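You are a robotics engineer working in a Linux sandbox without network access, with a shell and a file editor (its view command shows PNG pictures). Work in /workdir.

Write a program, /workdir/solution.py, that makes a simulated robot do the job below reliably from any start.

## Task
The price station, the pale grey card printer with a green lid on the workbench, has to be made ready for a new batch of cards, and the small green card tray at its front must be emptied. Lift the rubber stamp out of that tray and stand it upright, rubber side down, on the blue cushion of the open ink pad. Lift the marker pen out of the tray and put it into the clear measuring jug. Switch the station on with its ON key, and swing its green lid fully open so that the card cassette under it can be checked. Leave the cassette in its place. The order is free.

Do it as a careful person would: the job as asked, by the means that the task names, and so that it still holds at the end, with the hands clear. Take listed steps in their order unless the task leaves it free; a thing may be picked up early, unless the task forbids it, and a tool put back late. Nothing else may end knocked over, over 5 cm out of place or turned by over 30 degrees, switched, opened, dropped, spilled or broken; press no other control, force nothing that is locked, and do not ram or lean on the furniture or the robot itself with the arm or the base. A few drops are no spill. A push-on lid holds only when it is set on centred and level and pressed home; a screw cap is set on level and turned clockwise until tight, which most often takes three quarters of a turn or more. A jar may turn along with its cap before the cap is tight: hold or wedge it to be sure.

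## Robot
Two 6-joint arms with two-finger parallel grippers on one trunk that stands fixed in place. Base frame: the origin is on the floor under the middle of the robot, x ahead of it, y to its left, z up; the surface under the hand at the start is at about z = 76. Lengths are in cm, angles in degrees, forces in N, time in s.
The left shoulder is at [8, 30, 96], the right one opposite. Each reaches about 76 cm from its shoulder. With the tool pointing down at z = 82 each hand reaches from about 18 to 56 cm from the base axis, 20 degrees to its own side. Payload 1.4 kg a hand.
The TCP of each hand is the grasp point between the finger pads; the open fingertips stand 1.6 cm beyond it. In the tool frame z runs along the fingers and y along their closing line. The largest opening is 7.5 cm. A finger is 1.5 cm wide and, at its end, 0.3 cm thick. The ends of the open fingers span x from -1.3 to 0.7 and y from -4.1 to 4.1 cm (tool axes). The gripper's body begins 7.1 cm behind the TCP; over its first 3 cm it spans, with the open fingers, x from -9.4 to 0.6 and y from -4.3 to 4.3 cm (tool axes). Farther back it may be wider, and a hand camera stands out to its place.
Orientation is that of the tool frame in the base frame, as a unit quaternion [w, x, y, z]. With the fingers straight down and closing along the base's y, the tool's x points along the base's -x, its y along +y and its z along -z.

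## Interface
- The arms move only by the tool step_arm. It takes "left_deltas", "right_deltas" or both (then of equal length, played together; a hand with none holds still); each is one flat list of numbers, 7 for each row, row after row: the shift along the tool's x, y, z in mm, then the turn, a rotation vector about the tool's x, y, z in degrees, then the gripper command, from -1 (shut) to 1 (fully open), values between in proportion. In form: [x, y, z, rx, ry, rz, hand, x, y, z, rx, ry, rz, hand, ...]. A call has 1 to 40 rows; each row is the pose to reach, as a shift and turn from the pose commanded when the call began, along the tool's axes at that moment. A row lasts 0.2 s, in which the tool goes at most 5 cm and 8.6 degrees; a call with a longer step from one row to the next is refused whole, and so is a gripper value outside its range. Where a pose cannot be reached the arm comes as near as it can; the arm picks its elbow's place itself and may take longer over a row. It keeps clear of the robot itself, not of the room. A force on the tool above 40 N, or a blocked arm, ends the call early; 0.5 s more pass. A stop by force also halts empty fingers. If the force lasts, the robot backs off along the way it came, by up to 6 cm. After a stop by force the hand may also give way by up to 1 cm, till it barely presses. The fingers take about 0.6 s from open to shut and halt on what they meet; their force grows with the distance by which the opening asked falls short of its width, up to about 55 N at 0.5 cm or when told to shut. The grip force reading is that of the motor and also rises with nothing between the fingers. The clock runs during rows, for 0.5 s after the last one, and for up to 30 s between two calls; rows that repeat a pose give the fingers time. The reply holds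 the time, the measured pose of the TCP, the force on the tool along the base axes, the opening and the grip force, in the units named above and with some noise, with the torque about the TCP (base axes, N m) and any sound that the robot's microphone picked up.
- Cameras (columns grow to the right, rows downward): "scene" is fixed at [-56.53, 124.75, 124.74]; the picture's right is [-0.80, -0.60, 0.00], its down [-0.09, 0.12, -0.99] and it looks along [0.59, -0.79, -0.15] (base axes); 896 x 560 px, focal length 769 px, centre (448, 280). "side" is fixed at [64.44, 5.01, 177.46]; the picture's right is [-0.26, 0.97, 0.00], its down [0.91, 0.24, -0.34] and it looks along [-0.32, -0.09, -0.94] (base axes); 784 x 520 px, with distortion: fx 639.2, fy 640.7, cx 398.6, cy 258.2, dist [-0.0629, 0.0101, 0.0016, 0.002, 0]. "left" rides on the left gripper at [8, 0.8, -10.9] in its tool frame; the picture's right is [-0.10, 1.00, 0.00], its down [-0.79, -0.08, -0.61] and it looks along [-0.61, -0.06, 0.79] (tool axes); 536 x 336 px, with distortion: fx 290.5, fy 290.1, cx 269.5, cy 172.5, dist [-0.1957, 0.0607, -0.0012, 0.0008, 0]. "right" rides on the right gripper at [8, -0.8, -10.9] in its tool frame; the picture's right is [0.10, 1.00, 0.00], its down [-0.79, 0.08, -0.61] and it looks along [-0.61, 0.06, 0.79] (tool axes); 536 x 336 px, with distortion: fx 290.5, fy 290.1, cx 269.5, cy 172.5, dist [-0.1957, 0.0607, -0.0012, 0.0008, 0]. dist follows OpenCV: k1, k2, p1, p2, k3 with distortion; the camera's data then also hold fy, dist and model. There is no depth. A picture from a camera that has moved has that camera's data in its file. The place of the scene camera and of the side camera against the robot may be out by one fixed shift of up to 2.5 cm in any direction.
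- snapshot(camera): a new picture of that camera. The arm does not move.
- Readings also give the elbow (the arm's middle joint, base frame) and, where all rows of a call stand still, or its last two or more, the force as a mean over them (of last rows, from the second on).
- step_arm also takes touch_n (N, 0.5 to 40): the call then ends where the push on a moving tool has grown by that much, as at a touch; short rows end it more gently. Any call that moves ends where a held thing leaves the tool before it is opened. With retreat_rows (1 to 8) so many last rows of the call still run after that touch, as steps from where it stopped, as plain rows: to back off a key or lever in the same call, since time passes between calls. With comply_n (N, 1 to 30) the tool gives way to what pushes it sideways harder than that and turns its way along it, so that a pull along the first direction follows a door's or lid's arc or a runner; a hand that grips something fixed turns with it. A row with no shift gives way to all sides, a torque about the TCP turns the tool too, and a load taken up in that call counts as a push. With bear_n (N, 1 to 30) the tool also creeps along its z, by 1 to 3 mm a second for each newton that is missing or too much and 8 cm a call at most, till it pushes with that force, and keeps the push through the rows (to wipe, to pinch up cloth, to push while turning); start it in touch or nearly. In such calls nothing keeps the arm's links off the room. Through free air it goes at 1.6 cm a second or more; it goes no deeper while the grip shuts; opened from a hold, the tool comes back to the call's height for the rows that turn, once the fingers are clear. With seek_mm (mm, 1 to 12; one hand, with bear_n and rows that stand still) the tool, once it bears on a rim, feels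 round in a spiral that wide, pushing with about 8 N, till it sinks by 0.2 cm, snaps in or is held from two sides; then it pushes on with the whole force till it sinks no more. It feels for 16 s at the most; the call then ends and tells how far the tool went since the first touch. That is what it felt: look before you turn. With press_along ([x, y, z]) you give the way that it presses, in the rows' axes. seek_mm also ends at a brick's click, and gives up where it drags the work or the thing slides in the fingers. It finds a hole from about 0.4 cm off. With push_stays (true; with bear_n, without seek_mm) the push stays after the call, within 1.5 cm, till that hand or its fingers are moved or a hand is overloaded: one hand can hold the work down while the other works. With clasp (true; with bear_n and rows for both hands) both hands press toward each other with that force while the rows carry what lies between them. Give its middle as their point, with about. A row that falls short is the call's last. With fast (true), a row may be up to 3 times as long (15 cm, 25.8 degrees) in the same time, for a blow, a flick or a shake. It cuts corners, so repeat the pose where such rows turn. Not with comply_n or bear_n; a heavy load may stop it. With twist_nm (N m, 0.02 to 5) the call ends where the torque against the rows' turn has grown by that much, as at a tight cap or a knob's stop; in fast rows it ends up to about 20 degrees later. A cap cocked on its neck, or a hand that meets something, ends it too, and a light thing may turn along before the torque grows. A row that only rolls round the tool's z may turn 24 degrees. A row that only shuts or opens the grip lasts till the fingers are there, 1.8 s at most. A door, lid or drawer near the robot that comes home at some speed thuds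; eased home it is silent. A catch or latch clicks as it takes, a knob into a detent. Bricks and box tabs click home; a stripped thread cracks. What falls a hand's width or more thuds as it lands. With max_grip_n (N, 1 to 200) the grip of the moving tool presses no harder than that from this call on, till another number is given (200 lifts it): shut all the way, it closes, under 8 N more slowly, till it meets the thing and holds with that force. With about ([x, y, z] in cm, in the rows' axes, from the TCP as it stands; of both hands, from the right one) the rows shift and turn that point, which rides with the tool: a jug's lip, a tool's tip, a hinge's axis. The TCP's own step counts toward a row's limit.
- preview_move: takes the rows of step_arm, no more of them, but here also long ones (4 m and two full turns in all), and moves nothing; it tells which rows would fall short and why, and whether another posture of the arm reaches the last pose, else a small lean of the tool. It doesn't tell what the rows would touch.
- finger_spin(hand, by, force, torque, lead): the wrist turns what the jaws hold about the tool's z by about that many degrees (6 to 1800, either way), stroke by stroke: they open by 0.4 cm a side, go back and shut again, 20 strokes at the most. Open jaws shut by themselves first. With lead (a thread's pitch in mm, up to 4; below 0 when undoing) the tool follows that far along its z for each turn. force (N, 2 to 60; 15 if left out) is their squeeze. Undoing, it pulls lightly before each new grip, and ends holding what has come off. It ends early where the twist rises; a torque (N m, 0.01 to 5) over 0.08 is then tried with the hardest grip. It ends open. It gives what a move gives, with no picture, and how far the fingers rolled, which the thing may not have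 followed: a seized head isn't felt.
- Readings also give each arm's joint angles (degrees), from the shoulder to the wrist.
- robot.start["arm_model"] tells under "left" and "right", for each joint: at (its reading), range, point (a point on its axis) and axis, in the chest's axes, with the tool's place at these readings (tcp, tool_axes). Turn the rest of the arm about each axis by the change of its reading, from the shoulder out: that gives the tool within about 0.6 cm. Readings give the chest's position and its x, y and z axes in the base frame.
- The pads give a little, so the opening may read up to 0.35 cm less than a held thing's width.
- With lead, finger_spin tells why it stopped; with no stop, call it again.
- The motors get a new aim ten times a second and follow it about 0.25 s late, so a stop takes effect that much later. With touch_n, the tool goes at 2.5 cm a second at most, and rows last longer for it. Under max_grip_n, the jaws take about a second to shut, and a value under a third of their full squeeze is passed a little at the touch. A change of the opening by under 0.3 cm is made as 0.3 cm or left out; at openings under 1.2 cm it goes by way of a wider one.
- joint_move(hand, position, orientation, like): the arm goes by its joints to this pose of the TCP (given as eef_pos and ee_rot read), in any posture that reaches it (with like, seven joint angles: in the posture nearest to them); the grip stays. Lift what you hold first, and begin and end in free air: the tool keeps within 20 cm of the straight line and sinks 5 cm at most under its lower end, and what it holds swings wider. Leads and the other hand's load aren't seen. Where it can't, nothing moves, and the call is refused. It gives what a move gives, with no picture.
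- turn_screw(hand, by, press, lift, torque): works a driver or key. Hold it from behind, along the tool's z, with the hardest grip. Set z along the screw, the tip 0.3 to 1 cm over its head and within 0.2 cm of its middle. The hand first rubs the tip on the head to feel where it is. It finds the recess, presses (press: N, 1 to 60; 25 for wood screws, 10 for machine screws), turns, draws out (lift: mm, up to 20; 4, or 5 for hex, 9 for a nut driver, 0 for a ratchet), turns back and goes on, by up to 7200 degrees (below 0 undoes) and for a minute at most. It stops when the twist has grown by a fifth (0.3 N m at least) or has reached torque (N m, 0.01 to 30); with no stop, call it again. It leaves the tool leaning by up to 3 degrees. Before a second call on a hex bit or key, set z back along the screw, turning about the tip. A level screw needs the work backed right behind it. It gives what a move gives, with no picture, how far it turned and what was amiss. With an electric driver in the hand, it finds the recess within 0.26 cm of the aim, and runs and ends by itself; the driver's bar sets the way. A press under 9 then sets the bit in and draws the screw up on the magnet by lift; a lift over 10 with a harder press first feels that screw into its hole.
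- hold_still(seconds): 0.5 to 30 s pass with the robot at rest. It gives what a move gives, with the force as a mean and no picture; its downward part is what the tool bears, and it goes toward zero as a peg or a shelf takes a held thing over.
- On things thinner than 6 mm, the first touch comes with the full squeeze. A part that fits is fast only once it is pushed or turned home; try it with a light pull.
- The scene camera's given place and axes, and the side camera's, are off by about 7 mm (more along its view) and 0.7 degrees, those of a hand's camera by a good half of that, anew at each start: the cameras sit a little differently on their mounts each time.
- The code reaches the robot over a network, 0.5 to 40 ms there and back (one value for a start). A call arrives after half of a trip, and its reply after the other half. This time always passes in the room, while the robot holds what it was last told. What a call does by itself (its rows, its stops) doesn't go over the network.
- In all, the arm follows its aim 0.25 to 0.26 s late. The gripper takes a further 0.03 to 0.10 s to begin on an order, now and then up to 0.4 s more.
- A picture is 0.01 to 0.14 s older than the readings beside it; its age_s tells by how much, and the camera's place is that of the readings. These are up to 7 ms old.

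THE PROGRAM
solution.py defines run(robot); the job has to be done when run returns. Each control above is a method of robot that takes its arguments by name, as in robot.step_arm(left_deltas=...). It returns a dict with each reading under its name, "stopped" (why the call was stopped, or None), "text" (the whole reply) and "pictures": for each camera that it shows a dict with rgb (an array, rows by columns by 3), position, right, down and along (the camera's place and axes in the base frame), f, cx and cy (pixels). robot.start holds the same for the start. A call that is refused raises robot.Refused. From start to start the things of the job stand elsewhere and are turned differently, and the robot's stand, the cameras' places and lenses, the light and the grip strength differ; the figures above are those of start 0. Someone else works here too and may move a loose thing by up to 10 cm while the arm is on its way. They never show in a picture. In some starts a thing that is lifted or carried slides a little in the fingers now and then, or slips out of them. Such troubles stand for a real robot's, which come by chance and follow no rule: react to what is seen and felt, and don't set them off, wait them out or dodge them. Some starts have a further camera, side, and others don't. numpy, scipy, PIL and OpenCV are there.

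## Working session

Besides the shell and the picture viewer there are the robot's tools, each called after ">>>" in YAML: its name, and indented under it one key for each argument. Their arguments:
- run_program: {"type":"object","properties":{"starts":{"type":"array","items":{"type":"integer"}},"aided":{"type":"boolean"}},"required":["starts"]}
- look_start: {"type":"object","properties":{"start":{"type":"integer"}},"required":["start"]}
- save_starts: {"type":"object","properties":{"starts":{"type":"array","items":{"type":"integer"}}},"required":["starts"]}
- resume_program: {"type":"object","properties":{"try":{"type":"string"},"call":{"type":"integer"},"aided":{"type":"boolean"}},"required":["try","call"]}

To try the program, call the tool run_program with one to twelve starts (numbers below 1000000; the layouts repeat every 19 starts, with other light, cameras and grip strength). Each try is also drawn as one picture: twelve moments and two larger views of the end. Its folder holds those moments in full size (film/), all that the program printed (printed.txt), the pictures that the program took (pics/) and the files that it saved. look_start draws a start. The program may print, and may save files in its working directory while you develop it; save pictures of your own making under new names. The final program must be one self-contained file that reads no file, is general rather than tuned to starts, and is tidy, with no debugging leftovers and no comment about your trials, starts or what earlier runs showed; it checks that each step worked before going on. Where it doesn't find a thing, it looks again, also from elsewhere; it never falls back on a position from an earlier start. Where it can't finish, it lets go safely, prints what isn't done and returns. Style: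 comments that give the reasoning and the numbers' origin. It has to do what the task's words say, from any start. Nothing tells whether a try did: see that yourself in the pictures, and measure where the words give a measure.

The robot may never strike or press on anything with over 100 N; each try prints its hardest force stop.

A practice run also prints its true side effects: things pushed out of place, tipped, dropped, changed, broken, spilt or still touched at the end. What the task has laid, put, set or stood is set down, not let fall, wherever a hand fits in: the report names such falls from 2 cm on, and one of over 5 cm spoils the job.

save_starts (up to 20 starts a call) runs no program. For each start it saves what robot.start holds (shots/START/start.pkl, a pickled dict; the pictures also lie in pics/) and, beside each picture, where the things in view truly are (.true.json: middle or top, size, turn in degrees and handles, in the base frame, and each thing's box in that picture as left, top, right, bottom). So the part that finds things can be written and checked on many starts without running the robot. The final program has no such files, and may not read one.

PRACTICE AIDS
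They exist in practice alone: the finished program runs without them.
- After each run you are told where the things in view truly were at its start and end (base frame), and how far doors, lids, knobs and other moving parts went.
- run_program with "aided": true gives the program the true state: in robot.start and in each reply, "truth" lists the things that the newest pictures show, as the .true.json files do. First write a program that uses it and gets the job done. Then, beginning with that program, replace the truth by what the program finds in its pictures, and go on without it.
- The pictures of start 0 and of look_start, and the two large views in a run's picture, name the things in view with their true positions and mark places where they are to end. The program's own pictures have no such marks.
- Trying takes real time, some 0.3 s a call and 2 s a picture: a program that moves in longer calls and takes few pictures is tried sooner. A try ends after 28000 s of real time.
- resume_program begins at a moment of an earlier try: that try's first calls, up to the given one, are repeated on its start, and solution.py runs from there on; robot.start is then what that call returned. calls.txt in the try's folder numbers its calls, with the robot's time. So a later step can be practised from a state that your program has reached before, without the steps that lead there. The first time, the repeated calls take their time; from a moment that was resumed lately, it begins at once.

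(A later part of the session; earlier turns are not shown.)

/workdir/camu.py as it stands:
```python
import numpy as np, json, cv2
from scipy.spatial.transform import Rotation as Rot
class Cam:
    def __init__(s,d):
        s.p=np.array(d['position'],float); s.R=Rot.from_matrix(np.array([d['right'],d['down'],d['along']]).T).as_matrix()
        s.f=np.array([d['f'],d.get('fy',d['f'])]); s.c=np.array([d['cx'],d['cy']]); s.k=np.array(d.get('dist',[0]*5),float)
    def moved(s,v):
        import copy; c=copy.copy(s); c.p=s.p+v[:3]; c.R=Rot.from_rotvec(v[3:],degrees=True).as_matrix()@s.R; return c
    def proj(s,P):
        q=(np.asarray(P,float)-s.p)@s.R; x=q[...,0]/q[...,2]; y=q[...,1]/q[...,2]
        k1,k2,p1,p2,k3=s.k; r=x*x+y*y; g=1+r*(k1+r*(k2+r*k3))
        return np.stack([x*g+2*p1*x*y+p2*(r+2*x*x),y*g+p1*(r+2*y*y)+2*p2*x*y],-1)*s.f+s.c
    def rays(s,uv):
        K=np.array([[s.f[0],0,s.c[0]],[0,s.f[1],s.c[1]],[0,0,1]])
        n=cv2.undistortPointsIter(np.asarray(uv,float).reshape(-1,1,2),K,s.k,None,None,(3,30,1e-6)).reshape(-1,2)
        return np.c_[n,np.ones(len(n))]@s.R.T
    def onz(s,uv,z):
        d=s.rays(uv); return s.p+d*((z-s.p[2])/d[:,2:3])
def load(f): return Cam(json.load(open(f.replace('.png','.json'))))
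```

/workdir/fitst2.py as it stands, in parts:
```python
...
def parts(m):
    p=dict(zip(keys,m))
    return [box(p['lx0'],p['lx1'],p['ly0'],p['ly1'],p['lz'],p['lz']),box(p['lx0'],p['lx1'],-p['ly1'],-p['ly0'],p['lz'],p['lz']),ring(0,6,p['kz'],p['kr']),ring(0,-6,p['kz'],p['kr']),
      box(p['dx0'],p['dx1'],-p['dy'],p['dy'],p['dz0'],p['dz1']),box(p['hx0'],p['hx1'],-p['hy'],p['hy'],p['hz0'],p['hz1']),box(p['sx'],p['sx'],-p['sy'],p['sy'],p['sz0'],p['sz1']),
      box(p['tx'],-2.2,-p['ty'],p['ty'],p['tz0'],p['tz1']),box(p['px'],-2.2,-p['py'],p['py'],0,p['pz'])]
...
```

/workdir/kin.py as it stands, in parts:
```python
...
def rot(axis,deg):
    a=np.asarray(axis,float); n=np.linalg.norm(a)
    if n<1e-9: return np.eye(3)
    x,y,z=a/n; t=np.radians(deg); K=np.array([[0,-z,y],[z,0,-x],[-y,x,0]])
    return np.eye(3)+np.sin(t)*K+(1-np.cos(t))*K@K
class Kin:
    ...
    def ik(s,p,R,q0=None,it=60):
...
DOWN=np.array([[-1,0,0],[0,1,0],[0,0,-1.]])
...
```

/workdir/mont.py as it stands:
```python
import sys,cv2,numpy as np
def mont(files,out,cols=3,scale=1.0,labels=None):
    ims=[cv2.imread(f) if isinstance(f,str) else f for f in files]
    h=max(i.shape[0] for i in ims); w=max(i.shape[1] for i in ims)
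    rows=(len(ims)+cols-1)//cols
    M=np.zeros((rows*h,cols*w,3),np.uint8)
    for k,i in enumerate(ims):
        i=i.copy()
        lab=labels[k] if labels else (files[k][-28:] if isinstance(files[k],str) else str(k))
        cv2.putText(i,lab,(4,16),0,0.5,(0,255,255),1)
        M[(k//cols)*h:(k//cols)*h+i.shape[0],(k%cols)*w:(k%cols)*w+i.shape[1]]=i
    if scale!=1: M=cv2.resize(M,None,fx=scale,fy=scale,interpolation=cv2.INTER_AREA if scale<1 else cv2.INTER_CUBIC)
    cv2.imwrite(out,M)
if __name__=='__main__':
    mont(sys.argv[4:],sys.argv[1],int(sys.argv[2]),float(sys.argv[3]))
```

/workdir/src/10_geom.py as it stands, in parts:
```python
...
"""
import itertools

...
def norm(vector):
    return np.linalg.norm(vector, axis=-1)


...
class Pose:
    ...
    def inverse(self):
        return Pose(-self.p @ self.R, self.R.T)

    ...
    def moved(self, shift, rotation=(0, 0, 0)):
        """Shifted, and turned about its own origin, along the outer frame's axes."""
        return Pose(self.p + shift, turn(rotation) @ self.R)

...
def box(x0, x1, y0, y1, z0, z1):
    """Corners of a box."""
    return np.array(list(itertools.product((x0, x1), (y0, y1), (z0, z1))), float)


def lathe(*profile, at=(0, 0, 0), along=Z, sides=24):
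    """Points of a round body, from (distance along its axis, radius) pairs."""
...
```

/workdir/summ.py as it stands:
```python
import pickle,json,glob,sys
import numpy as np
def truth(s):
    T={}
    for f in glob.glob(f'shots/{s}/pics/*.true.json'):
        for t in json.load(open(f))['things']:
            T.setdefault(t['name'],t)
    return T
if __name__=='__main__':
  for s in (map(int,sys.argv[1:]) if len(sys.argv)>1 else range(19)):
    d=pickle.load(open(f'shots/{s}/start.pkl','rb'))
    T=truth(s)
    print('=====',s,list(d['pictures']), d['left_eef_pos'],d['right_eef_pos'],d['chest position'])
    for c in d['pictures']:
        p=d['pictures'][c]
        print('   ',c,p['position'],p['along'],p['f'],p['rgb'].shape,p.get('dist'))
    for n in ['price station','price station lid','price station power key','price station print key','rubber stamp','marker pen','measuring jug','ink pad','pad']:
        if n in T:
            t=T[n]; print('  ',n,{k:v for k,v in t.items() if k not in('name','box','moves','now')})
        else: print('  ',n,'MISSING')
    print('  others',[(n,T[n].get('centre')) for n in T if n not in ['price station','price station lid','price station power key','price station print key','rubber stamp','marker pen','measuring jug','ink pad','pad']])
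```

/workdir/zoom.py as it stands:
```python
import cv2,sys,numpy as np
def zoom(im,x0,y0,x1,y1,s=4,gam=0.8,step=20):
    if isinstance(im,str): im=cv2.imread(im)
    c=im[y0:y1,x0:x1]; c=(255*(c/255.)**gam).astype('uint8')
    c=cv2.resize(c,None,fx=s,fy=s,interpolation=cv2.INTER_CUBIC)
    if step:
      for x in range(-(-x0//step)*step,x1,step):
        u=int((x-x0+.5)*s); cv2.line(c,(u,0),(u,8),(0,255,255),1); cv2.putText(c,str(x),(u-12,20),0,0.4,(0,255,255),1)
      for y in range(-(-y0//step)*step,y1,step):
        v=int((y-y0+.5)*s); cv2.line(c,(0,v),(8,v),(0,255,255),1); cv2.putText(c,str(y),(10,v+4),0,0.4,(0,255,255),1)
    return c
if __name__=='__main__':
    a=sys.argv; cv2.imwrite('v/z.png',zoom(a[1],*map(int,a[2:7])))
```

View /workdir/v/a.png

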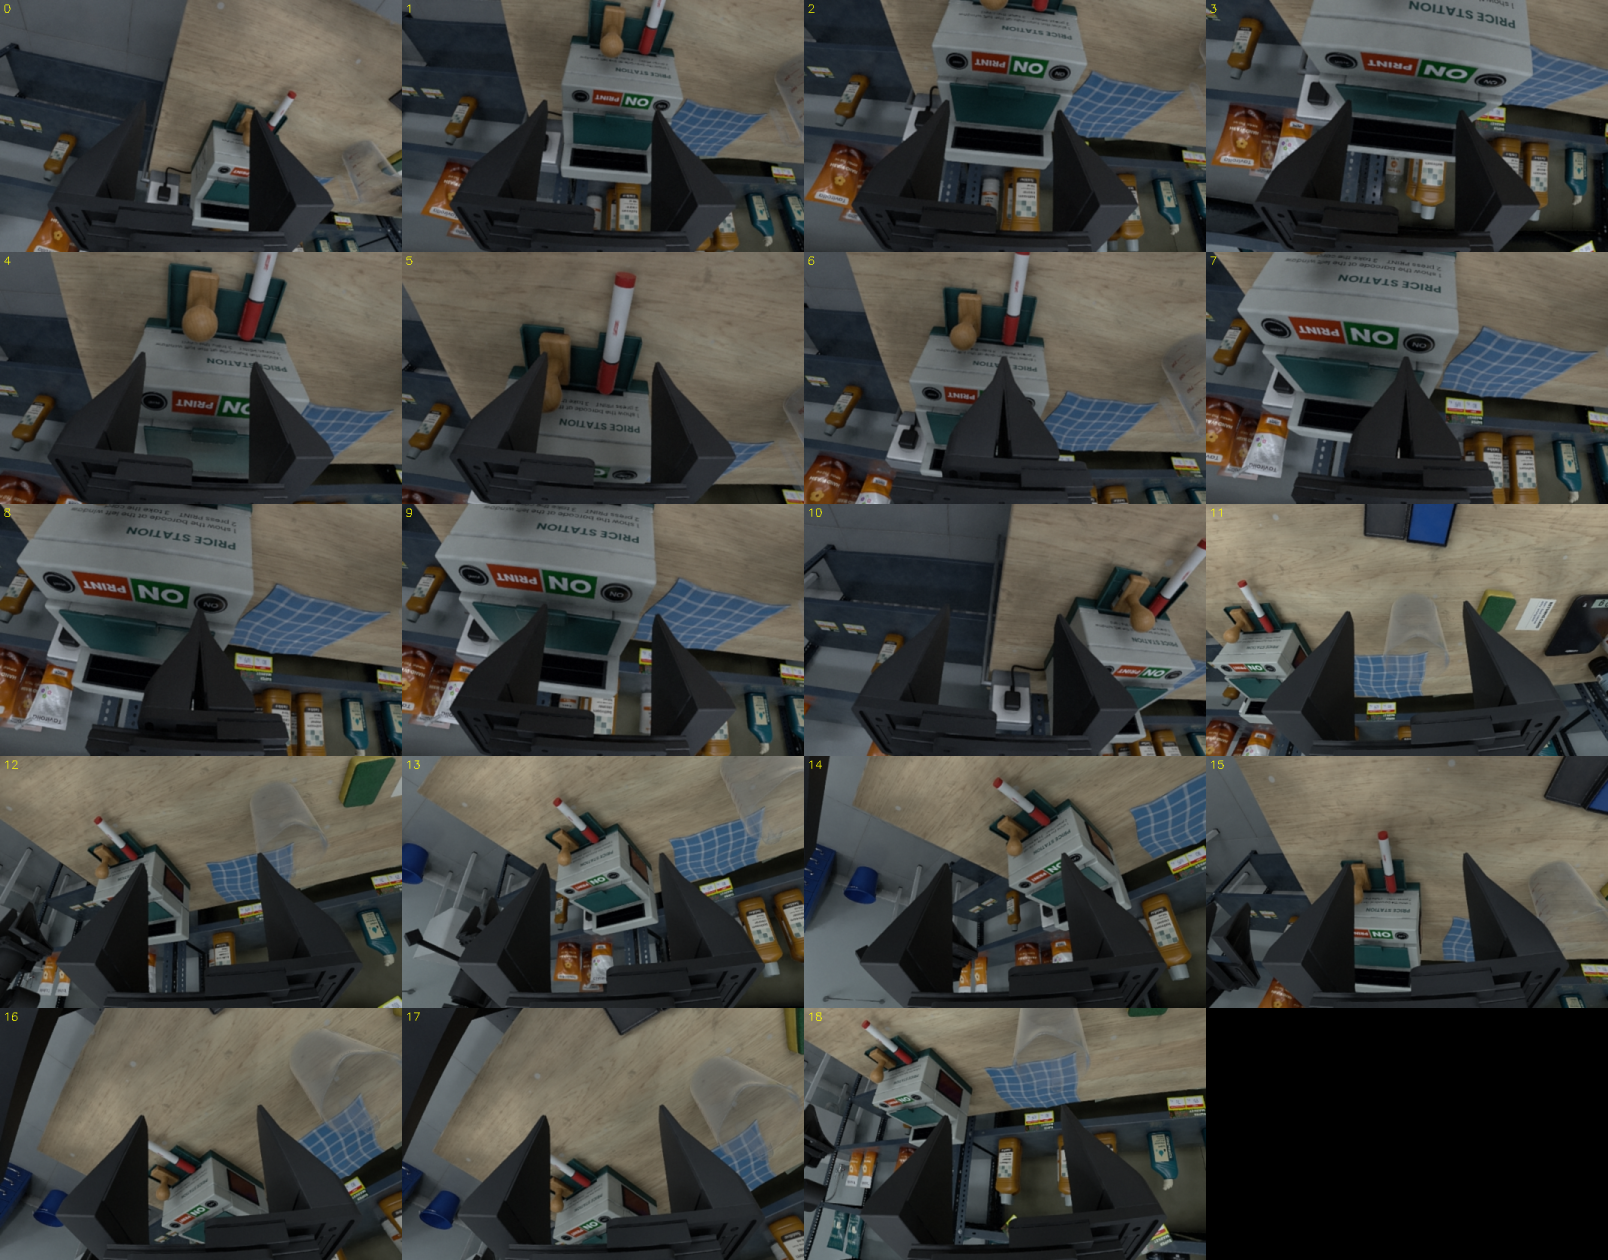

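```bash
cd /workdir && python3 - <<'E'
import pickle,numpy as np
from kin import *
np.set_printoptions(precision=2,suppress=True,linewidth=170)
def T(tilt,yaw=0,roll=0): return rot(Z,yaw)@rot(Y,-tilt)@rot(Z,roll)@DOWN
seq=[([-14,0,100],T(20,0)),([-6,0,100],T(25,0)),([-2,0,97],T(45,0)),([-8,-3,100],T(50,10,40)),([-8,-4,99],T(60,20,80)),([-3,0,96],T(70,0,90)),([-8,0,100],T(40,0,0)),([-8,4,99],T(60,-15,-70)),([-10,0,102],T(30,0,0)),([-14,-6,100],T(25,70,-60)),([-12,-8,100],T(15,40,0)),([-20,-10,100],T(15,20,0)),([-14,0,100],T(20,0))]
for s in (4,11,7):
    st=pickle.load(open(f'shots/{s}/start.pkl','rb')); k=Kin(st,'right')
    L=pickle.load(open(f'runs/005_start{s}/log.pkl','rb')); K=np.r_[np.array(L[0][3]['price station lid']['centre'][:2])-[6.8,0],0]
    prev=None
    for (p,R),l in zip(seq,L):
        q=np.array(l[2]['right_joint angles'])[[0,1,3,4,5,6]]; qc,e=k.ik(K+p,R,q)
        print(s,'lag',qc-q,'dir',np.round(q-prev) if prev is not None else '', 'perr',np.array(l[2]['right_eef_pos'])-K-p, l[2]['right_ft_force']); prev=q
print(st['arm_model']['right']); print(L[0][2]['text'])
E
```

```text
4 lag [ 0.25  0.3  -0.19 -0.24  0.42  0.22] dir  perr [-0.15 -0.18  0.06] [-4.2, -3.4, -2.4]
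4 lag [-0.3   0.56 -0.42  0.52  0.32 -0.17] dir [ -4.  15. -23.   2.   1.  -5.] perr [-0.07  0.31  0.32] [-6.8, -3.8, -3.5]
4 lag [ 0.22 -0.89  0.09 -0.16  0.33 -0.22] dir [  0. -11.  34. -40.   9.  -4.] perr [ 0.05 -0.12 -0.77] [8.7, 6.2, 1.6]
4 lag [ 0.16 -1.01  0.48 -0.36 -0.46 -0.16] dir [  4. -19.  24. -11.  -2. -46.] perr [ 0.22 -0.18 -0.45] [3.0, 2.6, -0.1]
4 lag [-0.34 -0.96  0.81 -0.84 -0.43 -0.4 ] dir [  0.  -8.  24. -28.  -6. -49.] perr [ 0.05  0.22 -0.44] [2.4, 2.8, -0.3]
4 lag [ 0.27  0.61 -0.75 -0.32  0.24 -0.05] dir [  7.  23. -12. -16.  26.  -1.] perr [-0.15 -0.39 -0.07] [-3.3, -4.1, 0.7]
4 lag [-0.13 -0.98 -0.18  0.18 -0.24  0.07] dir [ -7.  -4. -33.  66. -17. 100.] perr [ 0.04  0.1  -0.8 ] [-4.3, -2.0, -3.5]
4 lag [0.27 0.52 0.06 0.15 0.6  0.39] dir [ 10.  -8.  25. -26.  26.  83.] perr [ 0.09 -0.04  0.35] [0.1, -1.2, 0.0]
4 lag [-0.26  0.42 -0.46  0.43 -0.57 -0.34] dir [-10.  12. -41.  45. -31. -80.] perr [-0.05  0.06  0.18] [-4.8, -3.3, -2.9]
4 lag [-0.22 -0.34  0.45  0.4  -0.57 -0.08] dir [-17.  -5.  12.   3. -36. -21.] perr [ 0.34  0.11 -0.04] [2.0, 0.2, 1.1]
4 lag [ 0.13  0.44 -0.24  0.2   0.09 -0.39] dir [  5.   4.  -8.   6.  15. -26.] perr [-0.04 -0.04  0.16] [-4.7, -1.5, -2.9]
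4 lag [ 0.1  -0.88  0.55 -0.33  0.23  0.17] dir [  2. -18.  24.  -6.   6.  21.] perr [ 0.14  0.04 -0.2 ] [3.2, 1.6, 2.0]
4 lag [ 0.25  0.4  -0.19  0.26  0.22  0.31] dir [ 10.  19. -25.   3.  10.  29.] perr [ 0.08 -0.11  0.27] [-4.2, -4.1, -2.6]
11 lag [ 0.03 -0.38  0.2  -0.25  0.53  0.22] dir  perr [-0.03  0.09 -0.13] [2.4, 0.8, 0.6]
11 lag [-0.09  0.43 -0.36 -0.49  0.24 -0.25] dir [ -4.  11. -13.  -4.   1.  -4.] perr [-0.38  0.04  0.01] [-4.3, -1.0, -1.1]
11 lag [ 0.2  -0.57  0.28 -0.4   0.31 -0.26] dir [  1.  -6.  23. -36.   6.  -3.] perr [ 0.01 -0.03 -0.35] [4.7, 2.1, 2.0]
11 lag [ 0.33 -0.3   0.31  0.18  0.04 -0.07] dir [  2. -20.  18.  -5.  -4. -47.] perr [ 0.23 -0.1   0.03] [1.9, 0.4, 1.3]
11 lag [-0.24 -0.33  0.35 -0.51 -0.38 -0.57] dir [ -2.  -9.  21. -23.  -9. -48.] perr [ 0.03  0.07 -0.14] [2.1, 2.3, 1.0]
11 lag [ 0.25  0.52 -0.42 -0.63  0.33  0.02] dir [ 13.  27.  -5. -28.  30.   2.] perr [-0.14 -0.22 -0.06] [-0.7, -0.5, 3.5]
11 lag [-0.04 -0.64 -0.41  0.33 -0.09  0.35] dir [-10.  -8. -33.  69. -16.  96.] perr [-0.01  0.   -0.59] [1.7, 1.9, -1.7]
11 lag [0.33 0.55 0.16 0.16 0.76 0.63] dir [ 12.  -9.  25. -27.  27.  83.] perr [0.09 0.05 0.36] [0.4, -0.1, 1.4]
11 lag [ 0.07  0.44 -0.45  0.45 -0.02 -0.01] dir [-13.  12. -37.  45. -31. -81.] perr [ 0.   -0.03  0.03] [-2.9, -0.3, -2.3]
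11 lag [-0.04  0.59 -0.7   0.3  -0.41 -0.43] dir [-22.   4.   0.  14. -34. -27.] perr [-0.2  -0.01 -0.03] [-4.0, 0.7, -2.2]
11 lag [ 0.21 -0.47  0.24 -0.48  0.29 -0.32] dir [  7.   1.  -4.   0.  15. -24.] perr [-0.1  -0.01 -0.17] [0.8, -0.2, 0.5]
11 lag [-0.12 -0.42  0.3   0.68  0.18  0.31] dir [ -1. -18.  18.  -3.   4.  17.] perr [ 0.41  0.14 -0.03] [3.4, -0.1, 2.6]
11 lag [ 0.33  0.12 -0.1  -0.45  0.53  0.42] dir [ 17.  14. -13.  -4.  11.  36.] perr [-0.21 -0.1   0.02] [-2.4, -1.4, -1.1]
7 lag [-0.04  0.26 -0.66  0.2   0.39  0.3 ] dir  perr [-0.25  0.05 -0.12] [-2.6, -2.9, -1.4]
7 lag [-0.05  0.3   0.19 -0.05  0.26 -0.08] dir [ -4.  14. -20.   0.   1.  -4.] perr [-0.05  0.12  0.28] [-6.2, -1.8, -2.7]
7 lag [ 0.04 -0.75  0.12 -0.15  0.51 -0.22] dir [  1.  -9.  30. -39.   7.  -4.] perr [-0.04  0.1  -0.64] [4.8, 2.3, 0.7]
7 lag [ 0.27 -0.69  0.68 -0.8  -0.38 -0.36] dir [  2. -20.  22.  -9.  -3. -46.] perr [ 0.14 -0.24 -0.21] [3.4, 1.8, 1.6]
7 lag [ 0.07 -0.46  0.31 -0.59  0.29 -0.3 ] dir [ -1.  -8.  23. -27.  -8. -48.] perr [ 0.02  0.02 -0.28] [2.6, 1.5, 0.8]
7 lag [ 0.13  0.59 -0.81 -0.1   0.43 -0.13] dir [ 10.  24. -10. -20.  28.   1.] perr [-0.27 -0.18 -0.14] [-3.3, -2.4, 1.3]
7 lag [ 0.09 -0.54 -0.27  0.56 -0.04  0.65] dir [ -8.  -5. -33.  68. -16.  97.] perr [ 0.14 -0.03 -0.51] [2.6, 1.4, -1.2]
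7 lag [ 0.34  0.6  -0.12  0.34  0.62  0.57] dir [ 10.  -8.  27. -28.  26.  82.] perr [ 0.06 -0.1   0.35] [-2.9, -4.1, -0.4]
7 lag [ 0.23  0.68 -1.07  0.94 -0.08 -0.1 ] dir [-11.  12. -40.  47. -30. -79.] perr [ 0.04 -0.17  0.05] [-4.6, -2.1, -2.9]
7 lag [-0.04  0.49 -0.2   0.3  -0.26 -0.38] dir [-18.   0.   4.  10. -35. -22.] perr [ 0.01 -0.04  0.2 ] [-5.7, 0.2, -1.7]
7 lag [ 0.22  0.16 -0.03 -0.28  0.23 -0.33] dir [  6.   3.  -6.   3.  15. -26.] perr [-0.12 -0.06  0.07] [1.7, -0.4, 0.5]
7 lag [ 0.42 -0.19  0.16 -0.23  0.29  0.68] dir [  0. -19.  23.  -6.   5.  19.] perr [ 0.01 -0.2  -0.06] [4.4, 0.6, 1.8]
7 lag [ 0.36  1.25 -1.13  0.18  0.39  0.5 ] dir [ 13.  16. -19.  -0.  10.  31.] perr [-0.32 -0.36  0.28] [-4.3, -3.0, -4.0]
{'at': [-0.2, 26.76, 0.0, 93.3, 59.74, 90.31, -0.25], 'range': [[-148.0, 173.0], [-88.0, 118.0], [0.0, 0.0], [2.0, 175.0], [-88.0, 88.0], [2.0, 178.0], [-118.0, 118.0]], 'point': [[6.0, -30.0, -4.09], [8.0, -30.0, 0.0], [8.0, -30.0, 0.0], [19.89, -30.05, 23.57], [44.1, -30.13, 16.49], [48.07, -30.15, 9.1], [44.13, -30.15, 5.56]], 'axis': [[0.0, 0.0, 1.0], [0.0035, 1.0, 0.0], [0.0, 0.0, 0.0], [0.0035, 1.0, 0.0], [0.0035, 1.0, 0.0], [-1.0, 0.0035, -0.0034], [0.0034, -0.0054, -1.0]], 'slides': [False, False, False, False, False, False, False], 'tcp': [39.78, -30.23, -7.55], 'tool_axes': [[-1.0, -0.0009, -0.0034], [-0.0008, 1.0, -0.0054], [0.0034, -0.0054, -1.0]]}
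clock: 5.8
left_eef_pos: [40.02, 29.8, 100.11]
left_ee_rot: [0.01, 0.001, 1.0, 0.0]
left_ft_force: [-5.8, 0.0, -2.1]
left_wrist_torque: [0.02, -0.07, -0.02]
left_gripper_width: 7.49
left_finger_force: 0.1
left_joint angles: [0.3, 24.8, 0.0, 69.2, 84.8, 90.0, 0.2]
left_elbow: [19.1, 29.91, 119.98]
right_eef_pos: [40.95, -11.95, 99.88]
right_ee_rot: [0.17, -0.005, 0.985, 0.002]
right_ft_force: [-2.6, -2.9, -1.4]
right_wrist_torque: [0.03, 0.04, 0.05]
right_gripper_width: 7.49
right_finger_force: 0.0
right_joint angles: [28.2, 19.4, 0.0, 77.2, 65.8, 98.9, 26.4]
right_elbow: [15.52, -24.9, 120.91]
right joints allow a turn about the tool's z of: [90.0, -150.0]
chest position: [0.01, -0.0, 96.0]
chest axes: [[1.0, 0.0, 0.0], [0.0, 1.0, 0.0], [0.0, 0.0, 1.0]]
```

```bash
cd /workdir && python3 - <<'E'
import pickle,cv2,numpy as np
from mont import mont
from zoom import zoom
L=pickle.load(open('runs/004_start4/log.pkl','rb'))
L2=pickle.load(open('runs/004_start8/log.pkl','rb'))
f=lambda l:l[1]['rgb'][...,::-1].copy()
mont([zoom(f(L[4]),190,0,390,140,4),zoom(f(L[5]),150,10,350,220,3),zoom(f(L[13]),110,40,260,170,5),zoom(f(L2[4]),190,0,390,140,4)],'v/a.png',2)
E
```

```text
(no output)
```

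View /workdir/v/a.png

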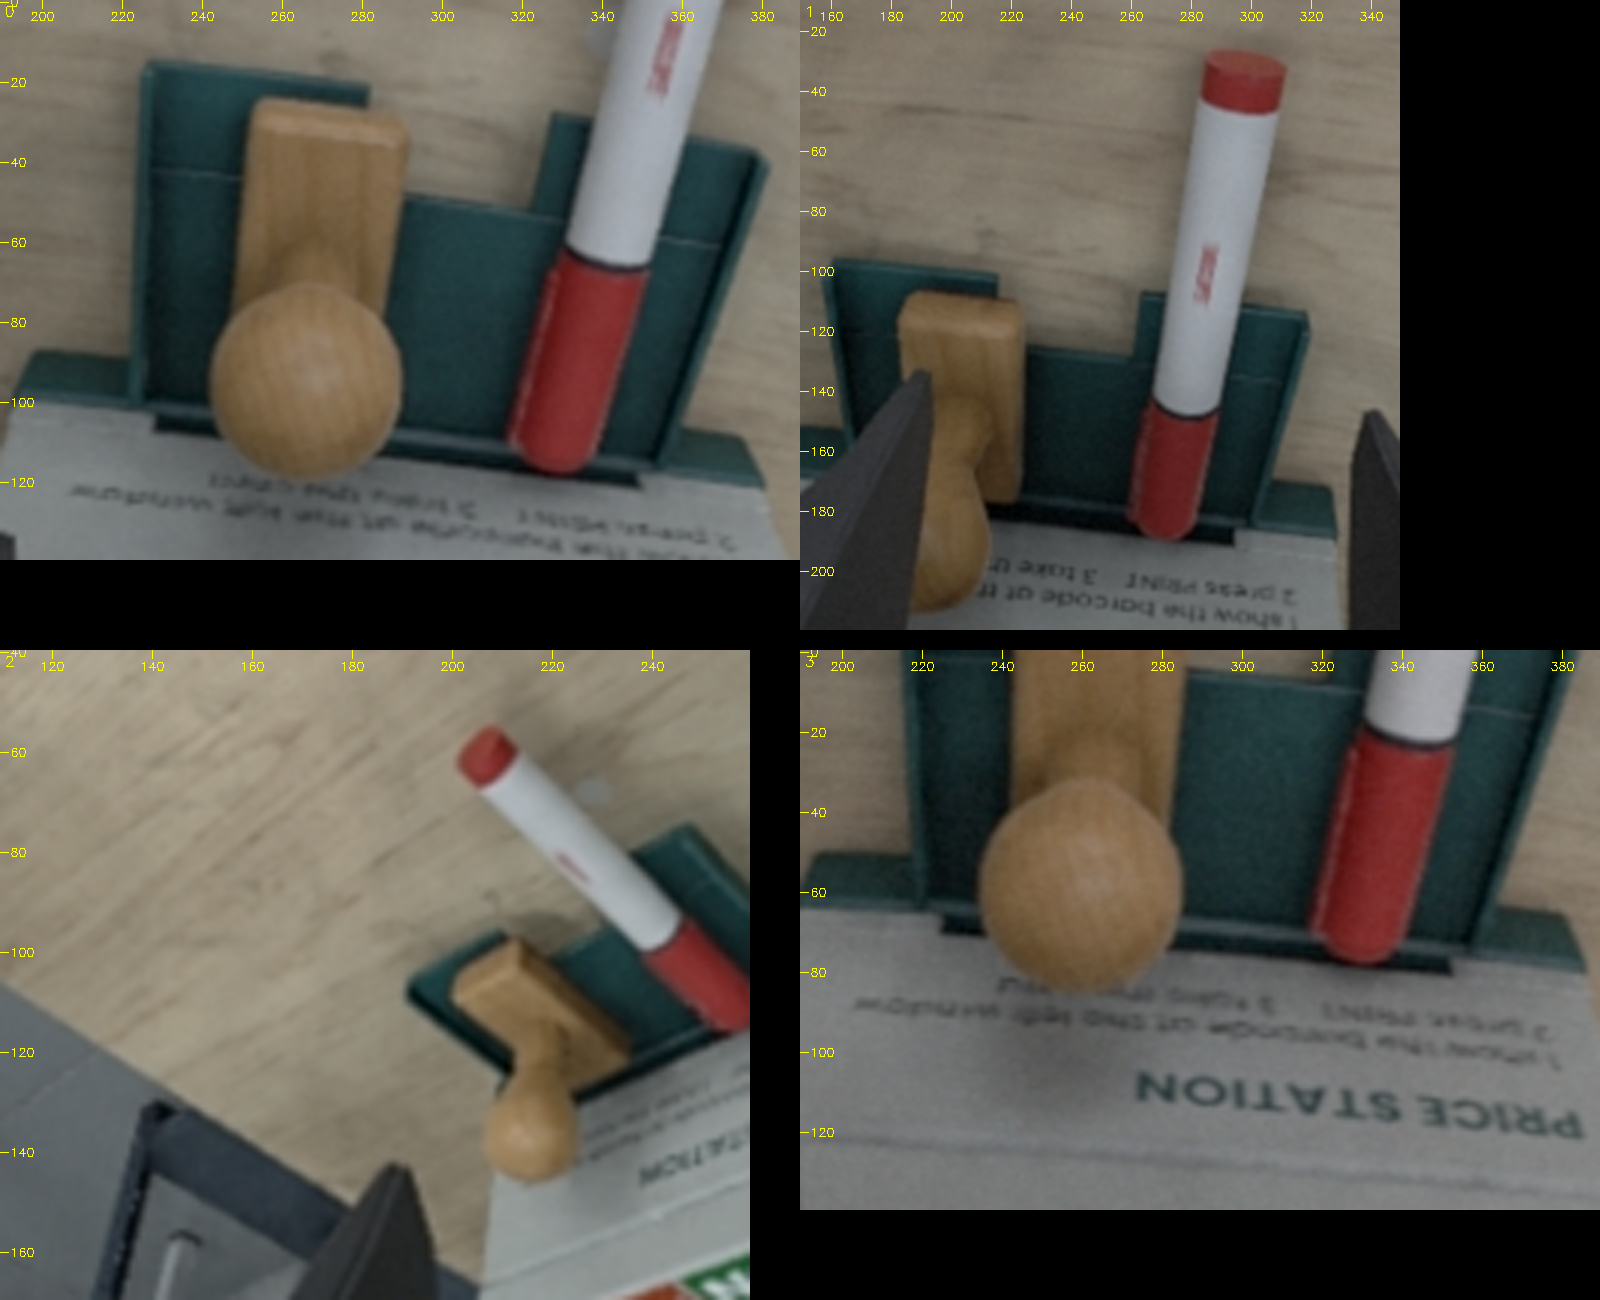

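```bash
cd /workdir
cat > src/20_vision.py <<'E'


# --------------------------------------------------------------------------------------------------
# Seeing: outlines of known shapes are fitted to the edges in a picture
# --------------------------------------------------------------------------------------------------
# A shade weighs the logarithms of red, green and blue.  A step in it across an outline then does
# not depend on the exposure or on the colour cast.
DARK = (-0.3, -0.5, -0.2)
WHITE = (0.0, 0.0, 1.0)  # wood, green plastic and red all reflect little blue
RED = (1.0, -1.0, 0.0)
WARM = (1.0, 0.0, -1.0)
COOL = (-1.0, 0.0, 1.0)

# A thing is a list of convex parts, each with the shade in which it exceeds its surroundings and
# the least step in that shade that counts as its edge.
Part = namedtuple("Part", "points shade step")
Outline = namedtuple("Outline", "points tangents weights steps")
Fit = namedtuple("Fit", "pose match seen")  # match: share of the outline found; seen: cm of outline


class View:
    """A picture with the pose of its camera (x to the right, y down, z along the view)."""

    def __init__(self, picture, camera, white=0.0):
        self.camera = camera
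        self.focal = np.array([picture["f"], picture.get("fy", picture["f"])])
        self.centre = np.array([picture["cx"], picture["cy"]])
        self.dist = np.array(picture.get("dist", [0.0] * 5), float)
        rgb = cv2.GaussianBlur(picture["rgb"].astype(np.float32), (0, 0), 0.7)
        # The added tenth of the mean keeps the grain of black areas from turning into colour.
        self.log = (np.log(rgb + 0.1 * rgb.mean() + 1) - white).astype(np.float32)
        self.clear = np.ones(rgb.shape[:2], np.uint8)

    def project(self, points):
        """Pixels of points, by OpenCV's lens model, which only holds near the picture."""
        local = self.camera.inverse(points)
        x, y = np.moveaxis(np.clip(local[..., :2] / np.maximum(local[..., 2:], 1), -1.5, 1.5), -1, 0)
        k1, k2, p1, p2, k3 = self.dist
        r = x * x + y * y
        gain = 1 + r * (k1 + r * (k2 + r * k3))
        bent = (x * gain + 2 * p1 * x * y + p2 * (r + 2 * x * x), y * gain + p1 * (r + 2 * y * y) + 2 * p2 * x * y)
        return np.stack(bent, -1) * self.focal + self.centre

    def onto(self, pixel, height):
        """Where a pixel's ray meets a level plane, or None if it does not point down to it."""
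        flat = cv2.undistortPoints(((pixel - self.centre) / self.focal)[None, None], np.eye(3), self.dist)
        ray = self.camera.R @ np.append(flat, 1)
        return self.camera.p + ray * (height - self.camera.p[2]) / ray[2] if ray[2] < -0.2 else None

    def hide(self, points, margin=4):
        """Leave out what lies behind a convex body, and `margin` pixels round it."""
        hull = cv2.convexHull(self.project(points).round().astype(np.int32))
        cv2.fillConvexPoly(self.clear, hull, 0)
        cv2.polylines(self.clear, [hull], True, 0, 2 * margin)

    def shows(self, points):
        u, v = np.moveaxis(self.project(points).round().astype(int), -1, 0)
        rows, columns = self.clear.shape
        inside = (u > 2) & (u < columns - 3) & (v > 2) & (v < rows - 3) & (self.camera.inverse(points)[..., 2] > 3)
        return inside & (self.clear[v.clip(0, rows - 1), u.clip(0, columns - 1)] > 0)

    def colours(self, pixels):
        """Log colours at a two-dimensional array of pixels."""
        return cv2.remap(self.log, pixels.astype(np.float32), None, cv2.INTER_LINEAR, borderMode=cv2.BORDER_REPLICATE)

    def blobs(self, test):
        """Middles of the largest patches whose log colours pass test(red, green, blue)."""
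        mask = cv2.morphologyEx(test(*cv2.split(self.log)) * self.clear, cv2.MORPH_OPEN, np.ones((2, 2)))
        mask = cv2.morphologyEx(mask, cv2.MORPH_CLOSE, np.ones((5, 5)))
        _, _, stats, middles = cv2.connectedComponentsWithStats(mask)
        areas = stats[1:, cv2.CC_STAT_AREA]
        return [middles[1 + i] for i in np.argsort(-areas)[:12] if areas[i] >= 30]

    def outline(self, parts, pose, spacing=0.3):
        """Points every `spacing` cm along the parts' outlines, less those that another part covers."""
        def flat(points):
            local = self.camera.inverse(pose(points))
            return local[:, :2] / np.maximum(local[:, 2:], 1)

        rings = [part.points[cv2.convexHull(flat(part.points).astype(np.float32), returnPoints=False).ravel()]
                 for part in parts]
        polygons = [flat(ring) for ring in rings]
        ranges = [norm(pose(part.points.mean(0)) - self.camera.p) for part in parts]
        pieces = []
        for i, (part, ring) in enumerate(zip(parts, rings)):
            sides = np.roll(ring, -1, 0) - ring
            lengths = norm(sides) + 1e-9
            ends = np.cumsum(lengths)
            along = np.arange(spacing / 2, ends[-1], spacing)
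            side = np.searchsorted(ends, along)
            tangents = sides[side] / lengths[side, None]
            points = ring[side] + tangents * (along - ends[side] + lengths[side])[:, None]
            spots, keep = flat(points), np.ones(len(points), bool)
            for j, polygon in enumerate(polygons):
                if j != i and (ranges[j] < ranges[i] or parts[j].shade == part.shade):
                    way, to_spot = np.roll(polygon, -1, 0) - polygon, spots[:, None] - polygon
                    keep &= (way[:, 0] * to_spot[..., 1] - way[:, 1] * to_spot[..., 0]).min(1) < 0
            count = keep.sum()
            pieces.append((points[keep], tangents[keep], np.tile(part.shade, (count, 1)), np.full(count, part.step)))
        return Outline(*map(np.concatenate, zip(*pieces)))

    def inward(self, outline, pose):
        """The outline's pixels, and unit vectors from them into the part."""
        pixels = self.project(pose(outline.points))
        way = self.project(pose(outline.points + 0.01 * outline.tangents)) - pixels
        return pixels, way[:, ::-1] * (-1, 1) / (norm(way)[:, None] + 1e-9)

    def edges(self, parts, pose, reach):
        """The best edge within `reach` pixels across each visible outline point.

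        Gives the points, the edges' pixels, the normals and whether an edge was there at all.
        """
        outline = self.outline(parts, pose)
        outline = Outline(*(field[self.shows(pose(outline.points))] for field in outline))
        pixels, normals = self.inward(outline, pose)
        if not len(pixels):
            return outline.points, pixels, normals, np.zeros(0, bool)
        offsets = np.arange(-reach - 2, reach + 2.1, 0.5)
        line = pixels[:, None] + offsets[:, None] * normals[:, None]
        beside = normals[:, None, ::-1] * (1, -1)
        colours = sum(self.colours(line + k * beside) for k in (-1, 0, 1)) / 3
        profile = np.einsum("nkc,nc->nk", colours, outline.weights)
        rise = profile[:, 6:] - profile[:, :-6]  # over 3 pixels, about the width of the blur
        before, here, after = rise[:, :-2], rise[:, 1:-1], rise[:, 2:]
        offsets = offsets[4:-4]
        peak = (here >= before) & (here > after) & (here > outline.steps[:, None])
        best = (peak * here * np.exp(-0.5 * (offsets / reach) ** 2)).argmax(1)
        pick = np.arange(len(best)), best
        fine = 0.25 * (before - after)[pick] / np.minimum((before - 2 * here + after)[pick], -1e-6)
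        return outline.points, pixels + (offsets[best] + fine.clip(-0.5, 0.5))[:, None] * normals, normals, peak[pick]

    def contrast(self, parts, pose, shifts, depth):
        """For each shift of a thing: how well the shades `depth` cm inside and outside of it agree."""
        outline = self.outline(parts, pose, spacing=0.7)
        points = pose(outline.points) + shifts[:, None]
        across = self.inward(outline, pose)[1] * depth * self.focal[0] / norm(pose.p - self.camera.p)
        pixels, shown = self.project(points), self.shows(points)
        rise = np.einsum("snc,nc->sn", self.colours(pixels + across) - self.colours(pixels - across), outline.weights)
        return ((rise / (2 * outline.steps)).clip(-1, 1) * shown).mean(1)


def fit(views, parts, guess, slack, reach=10):
    """Pull a thing's outline onto the edges of the pictures, searching ever less far.

    `slack` is how far the guess may be off: cm along x, y, z and degrees about them.
    """
    def placed(change):
        return guess.moved(change[:3], change[3:])

    change, stiffness = np.zeros(6), np.diag(1 / np.square(slack))
    for reach in (reach, max(0.7 * reach, 2), max(0.5 * reach, 2), 3, 2, 2):
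        found = [(view, *view.edges(parts, placed(change), reach)) for view in views]

        def misses(change):
            pose = placed(change)
            return np.concatenate([((view.project(pose(points)) - pixels) * normals).sum(1)[there]
                                   for view, points, pixels, normals, there in found])

        miss, width = misses(change), max(0.6, reach / 4)
        slopes = np.stack([(misses(change + 0.01 * unit) - miss) / 0.01 for unit in np.eye(6)], 1)
        step = np.zeros(6)
        for _ in range(6):  # Cauchy weights, so that other things' edges do not pull
            weighted = slopes.T / (width ** 2 + (miss + slopes @ step) ** 2) / 4
            step = -np.linalg.solve(weighted @ slopes + stiffness, weighted @ miss + stiffness @ change)
        change = change + step
    count = sum(len(points) for _, points, *_ in found)
    return Fit(placed(change), (abs(misses(change)) < 1.2).sum() / max(count, 1), 0.3 * count)


def search(views, parts, guesses, slack, spread=0.7, depth=0.5):
    """Fit the most promising of many guesses, each tried up to `spread` cm to all sides."""
    line = np.arange(-spread, spread + 0.01, 1.4 * depth)
    shifts = np.array(list(itertools.product(line, line, [0])))
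    ranked = []
    for guess in guesses:
        scores = sum(view.contrast(parts, guess, shifts, depth) for view in views)
        ranked.append((scores.max(), guess.moved(shifts[scores.argmax()])))
    ranked.sort(key=lambda entry: -entry[0])
    return [fit(views, parts, guess, slack) for _, guess in ranked[:6]]
E
sed -i 's/^import itertools$/import itertools\nfrom collections import namedtuple/' src/10_geom.py
cat > src/25_shapes.py <<'E'


# --------------------------------------------------------------------------------------------------
# Shapes, as measured on the things themselves
# --------------------------------------------------------------------------------------------------
def finger(side, opening):
    """Corners of a finger in the tool's frame; side is +1 or -1."""
    corners = np.array([(-0.5, 0, 1.6), (0.65, 0, 1.6), (0.65, 0.28, 1.6), (0.65, 0.76, -1.09), (0.65, 1.76, -3.5),
                        (0.65, 2.2, -5.5), (-5.9, 2.2, -5.5), (-5.9, 0, -5.5), (-2.85, 0, -1.5)])
    return (corners + Y * opening / 2) * (1, side, 1)


# The station's origin is on the bench under the middle between its keys; x runs to its back.
STATION = [
    Part(box(-1.71, 1.24, 0.13, 4.27, 12.64, 12.64), DARK, 0.1),  # green ON label
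    Part(box(-1.71, 1.24, -4.27, -0.13, 12.64, 12.64), DARK, 0.1),  # red PRINT label
    Part(lathe((12.7, 1.32), at=(0, 6, 0)), DARK, 0.1),  # ON key
    Part(lathe((12.7, 1.32), at=(0, -6, 0)), DARK, 0.1),  # PRINT key
    Part(box(2.81, 11.53, -6.88, 6.88, 13.5, 13.87), DARK, 0.1),  # lid
    Part(box(12.53, 12.53, -7.12, 7.12, 14.3, 18.01), DARK, 0.1),  # display
    Part(box(-9.54, -2.2, -6.13, 6.13, 2.08, 3.07), DARK, 0.1),  # tray
]
E
python3 - <<'E'
import pickle,cv2,numpy as np
from mont import mont
from zoom import zoom
import glob
from summ import truth
ims=[]
from camu import load
for s in (0,5,9,15,17,6):
    T=truth(s); j=T['measuring jug']
    c=load(f'shots/{s}/pics/000_scene.png') if glob.glob(f'shots/{s}/pics/000_scene.png') else None
    f=glob.glob(f'shots/{s}/pics/*scene.png')[0]; c=load(f); u=c.proj(j['centre']).astype(int)
    ims.append(zoom(f,max(u[0]-60,0),u[1]-55,u[0]+60,u[1]+55,4)); print(j)
mont(ims,'v/a.png',3)
E
```

```text
{'name': 'measuring jug', 'centre': [53.5, 13.9, 83.2], 'size': [17.3, 12.0, 14.5], 'yaw': -77.0, 'tilt': 0, 'foot_top_z': [76.0, 90.5], 'handles': [[55.3, 6.0, 84.0]], 'box': [416, 359, 546, 451]}
{'name': 'measuring jug', 'centre': [58.3, 12.9, 83.2], 'size': [17.3, 12.0, 14.5], 'yaw': -25.0, 'tilt': 0, 'foot_top_z': [76.0, 90.5], 'handles': [[65.6, 9.4, 84.0]], 'box': [301, 154, 370, 234]}
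{'name': 'measuring jug', 'centre': [52.8, 11.6, 83.2], 'size': [17.3, 12.0, 14.5], 'yaw': -2.0, 'tilt': 0, 'foot_top_z': [76.0, 90.5], 'handles': [[60.8, 11.4, 84.0]], 'box': [383, 172, 465, 263]}
{'name': 'measuring jug', 'centre': [54.3, 14.1, 83.2], 'size': [17.3, 12.0, 14.5], 'yaw': -7.0, 'tilt': 0, 'foot_top_z': [76.0, 90.5], 'handles': [[62.3, 13.1, 84.0]], 'box': [341, 172, 428, 277]}
{'name': 'measuring jug', 'centre': [45.9, 13.6, 83.2], 'size': [17.3, 12.0, 14.5], 'yaw': -18.0, 'tilt': 0, 'foot_top_z': [76.0, 90.5], 'handles': [[53.5, 11.1, 84.0]], 'box': [305, 231, 361, 305]}
{'name': 'measuring jug', 'centre': [50.1, 7.7, 83.2], 'size': [17.3, 12.0, 14.5], 'yaw': 1.0, 'tilt': 0, 'foot_top_z': [76.0, 90.5], 'handles': [[58.1, 7.8, 84.0]], 'box': [327, 190, 389, 276]}
```

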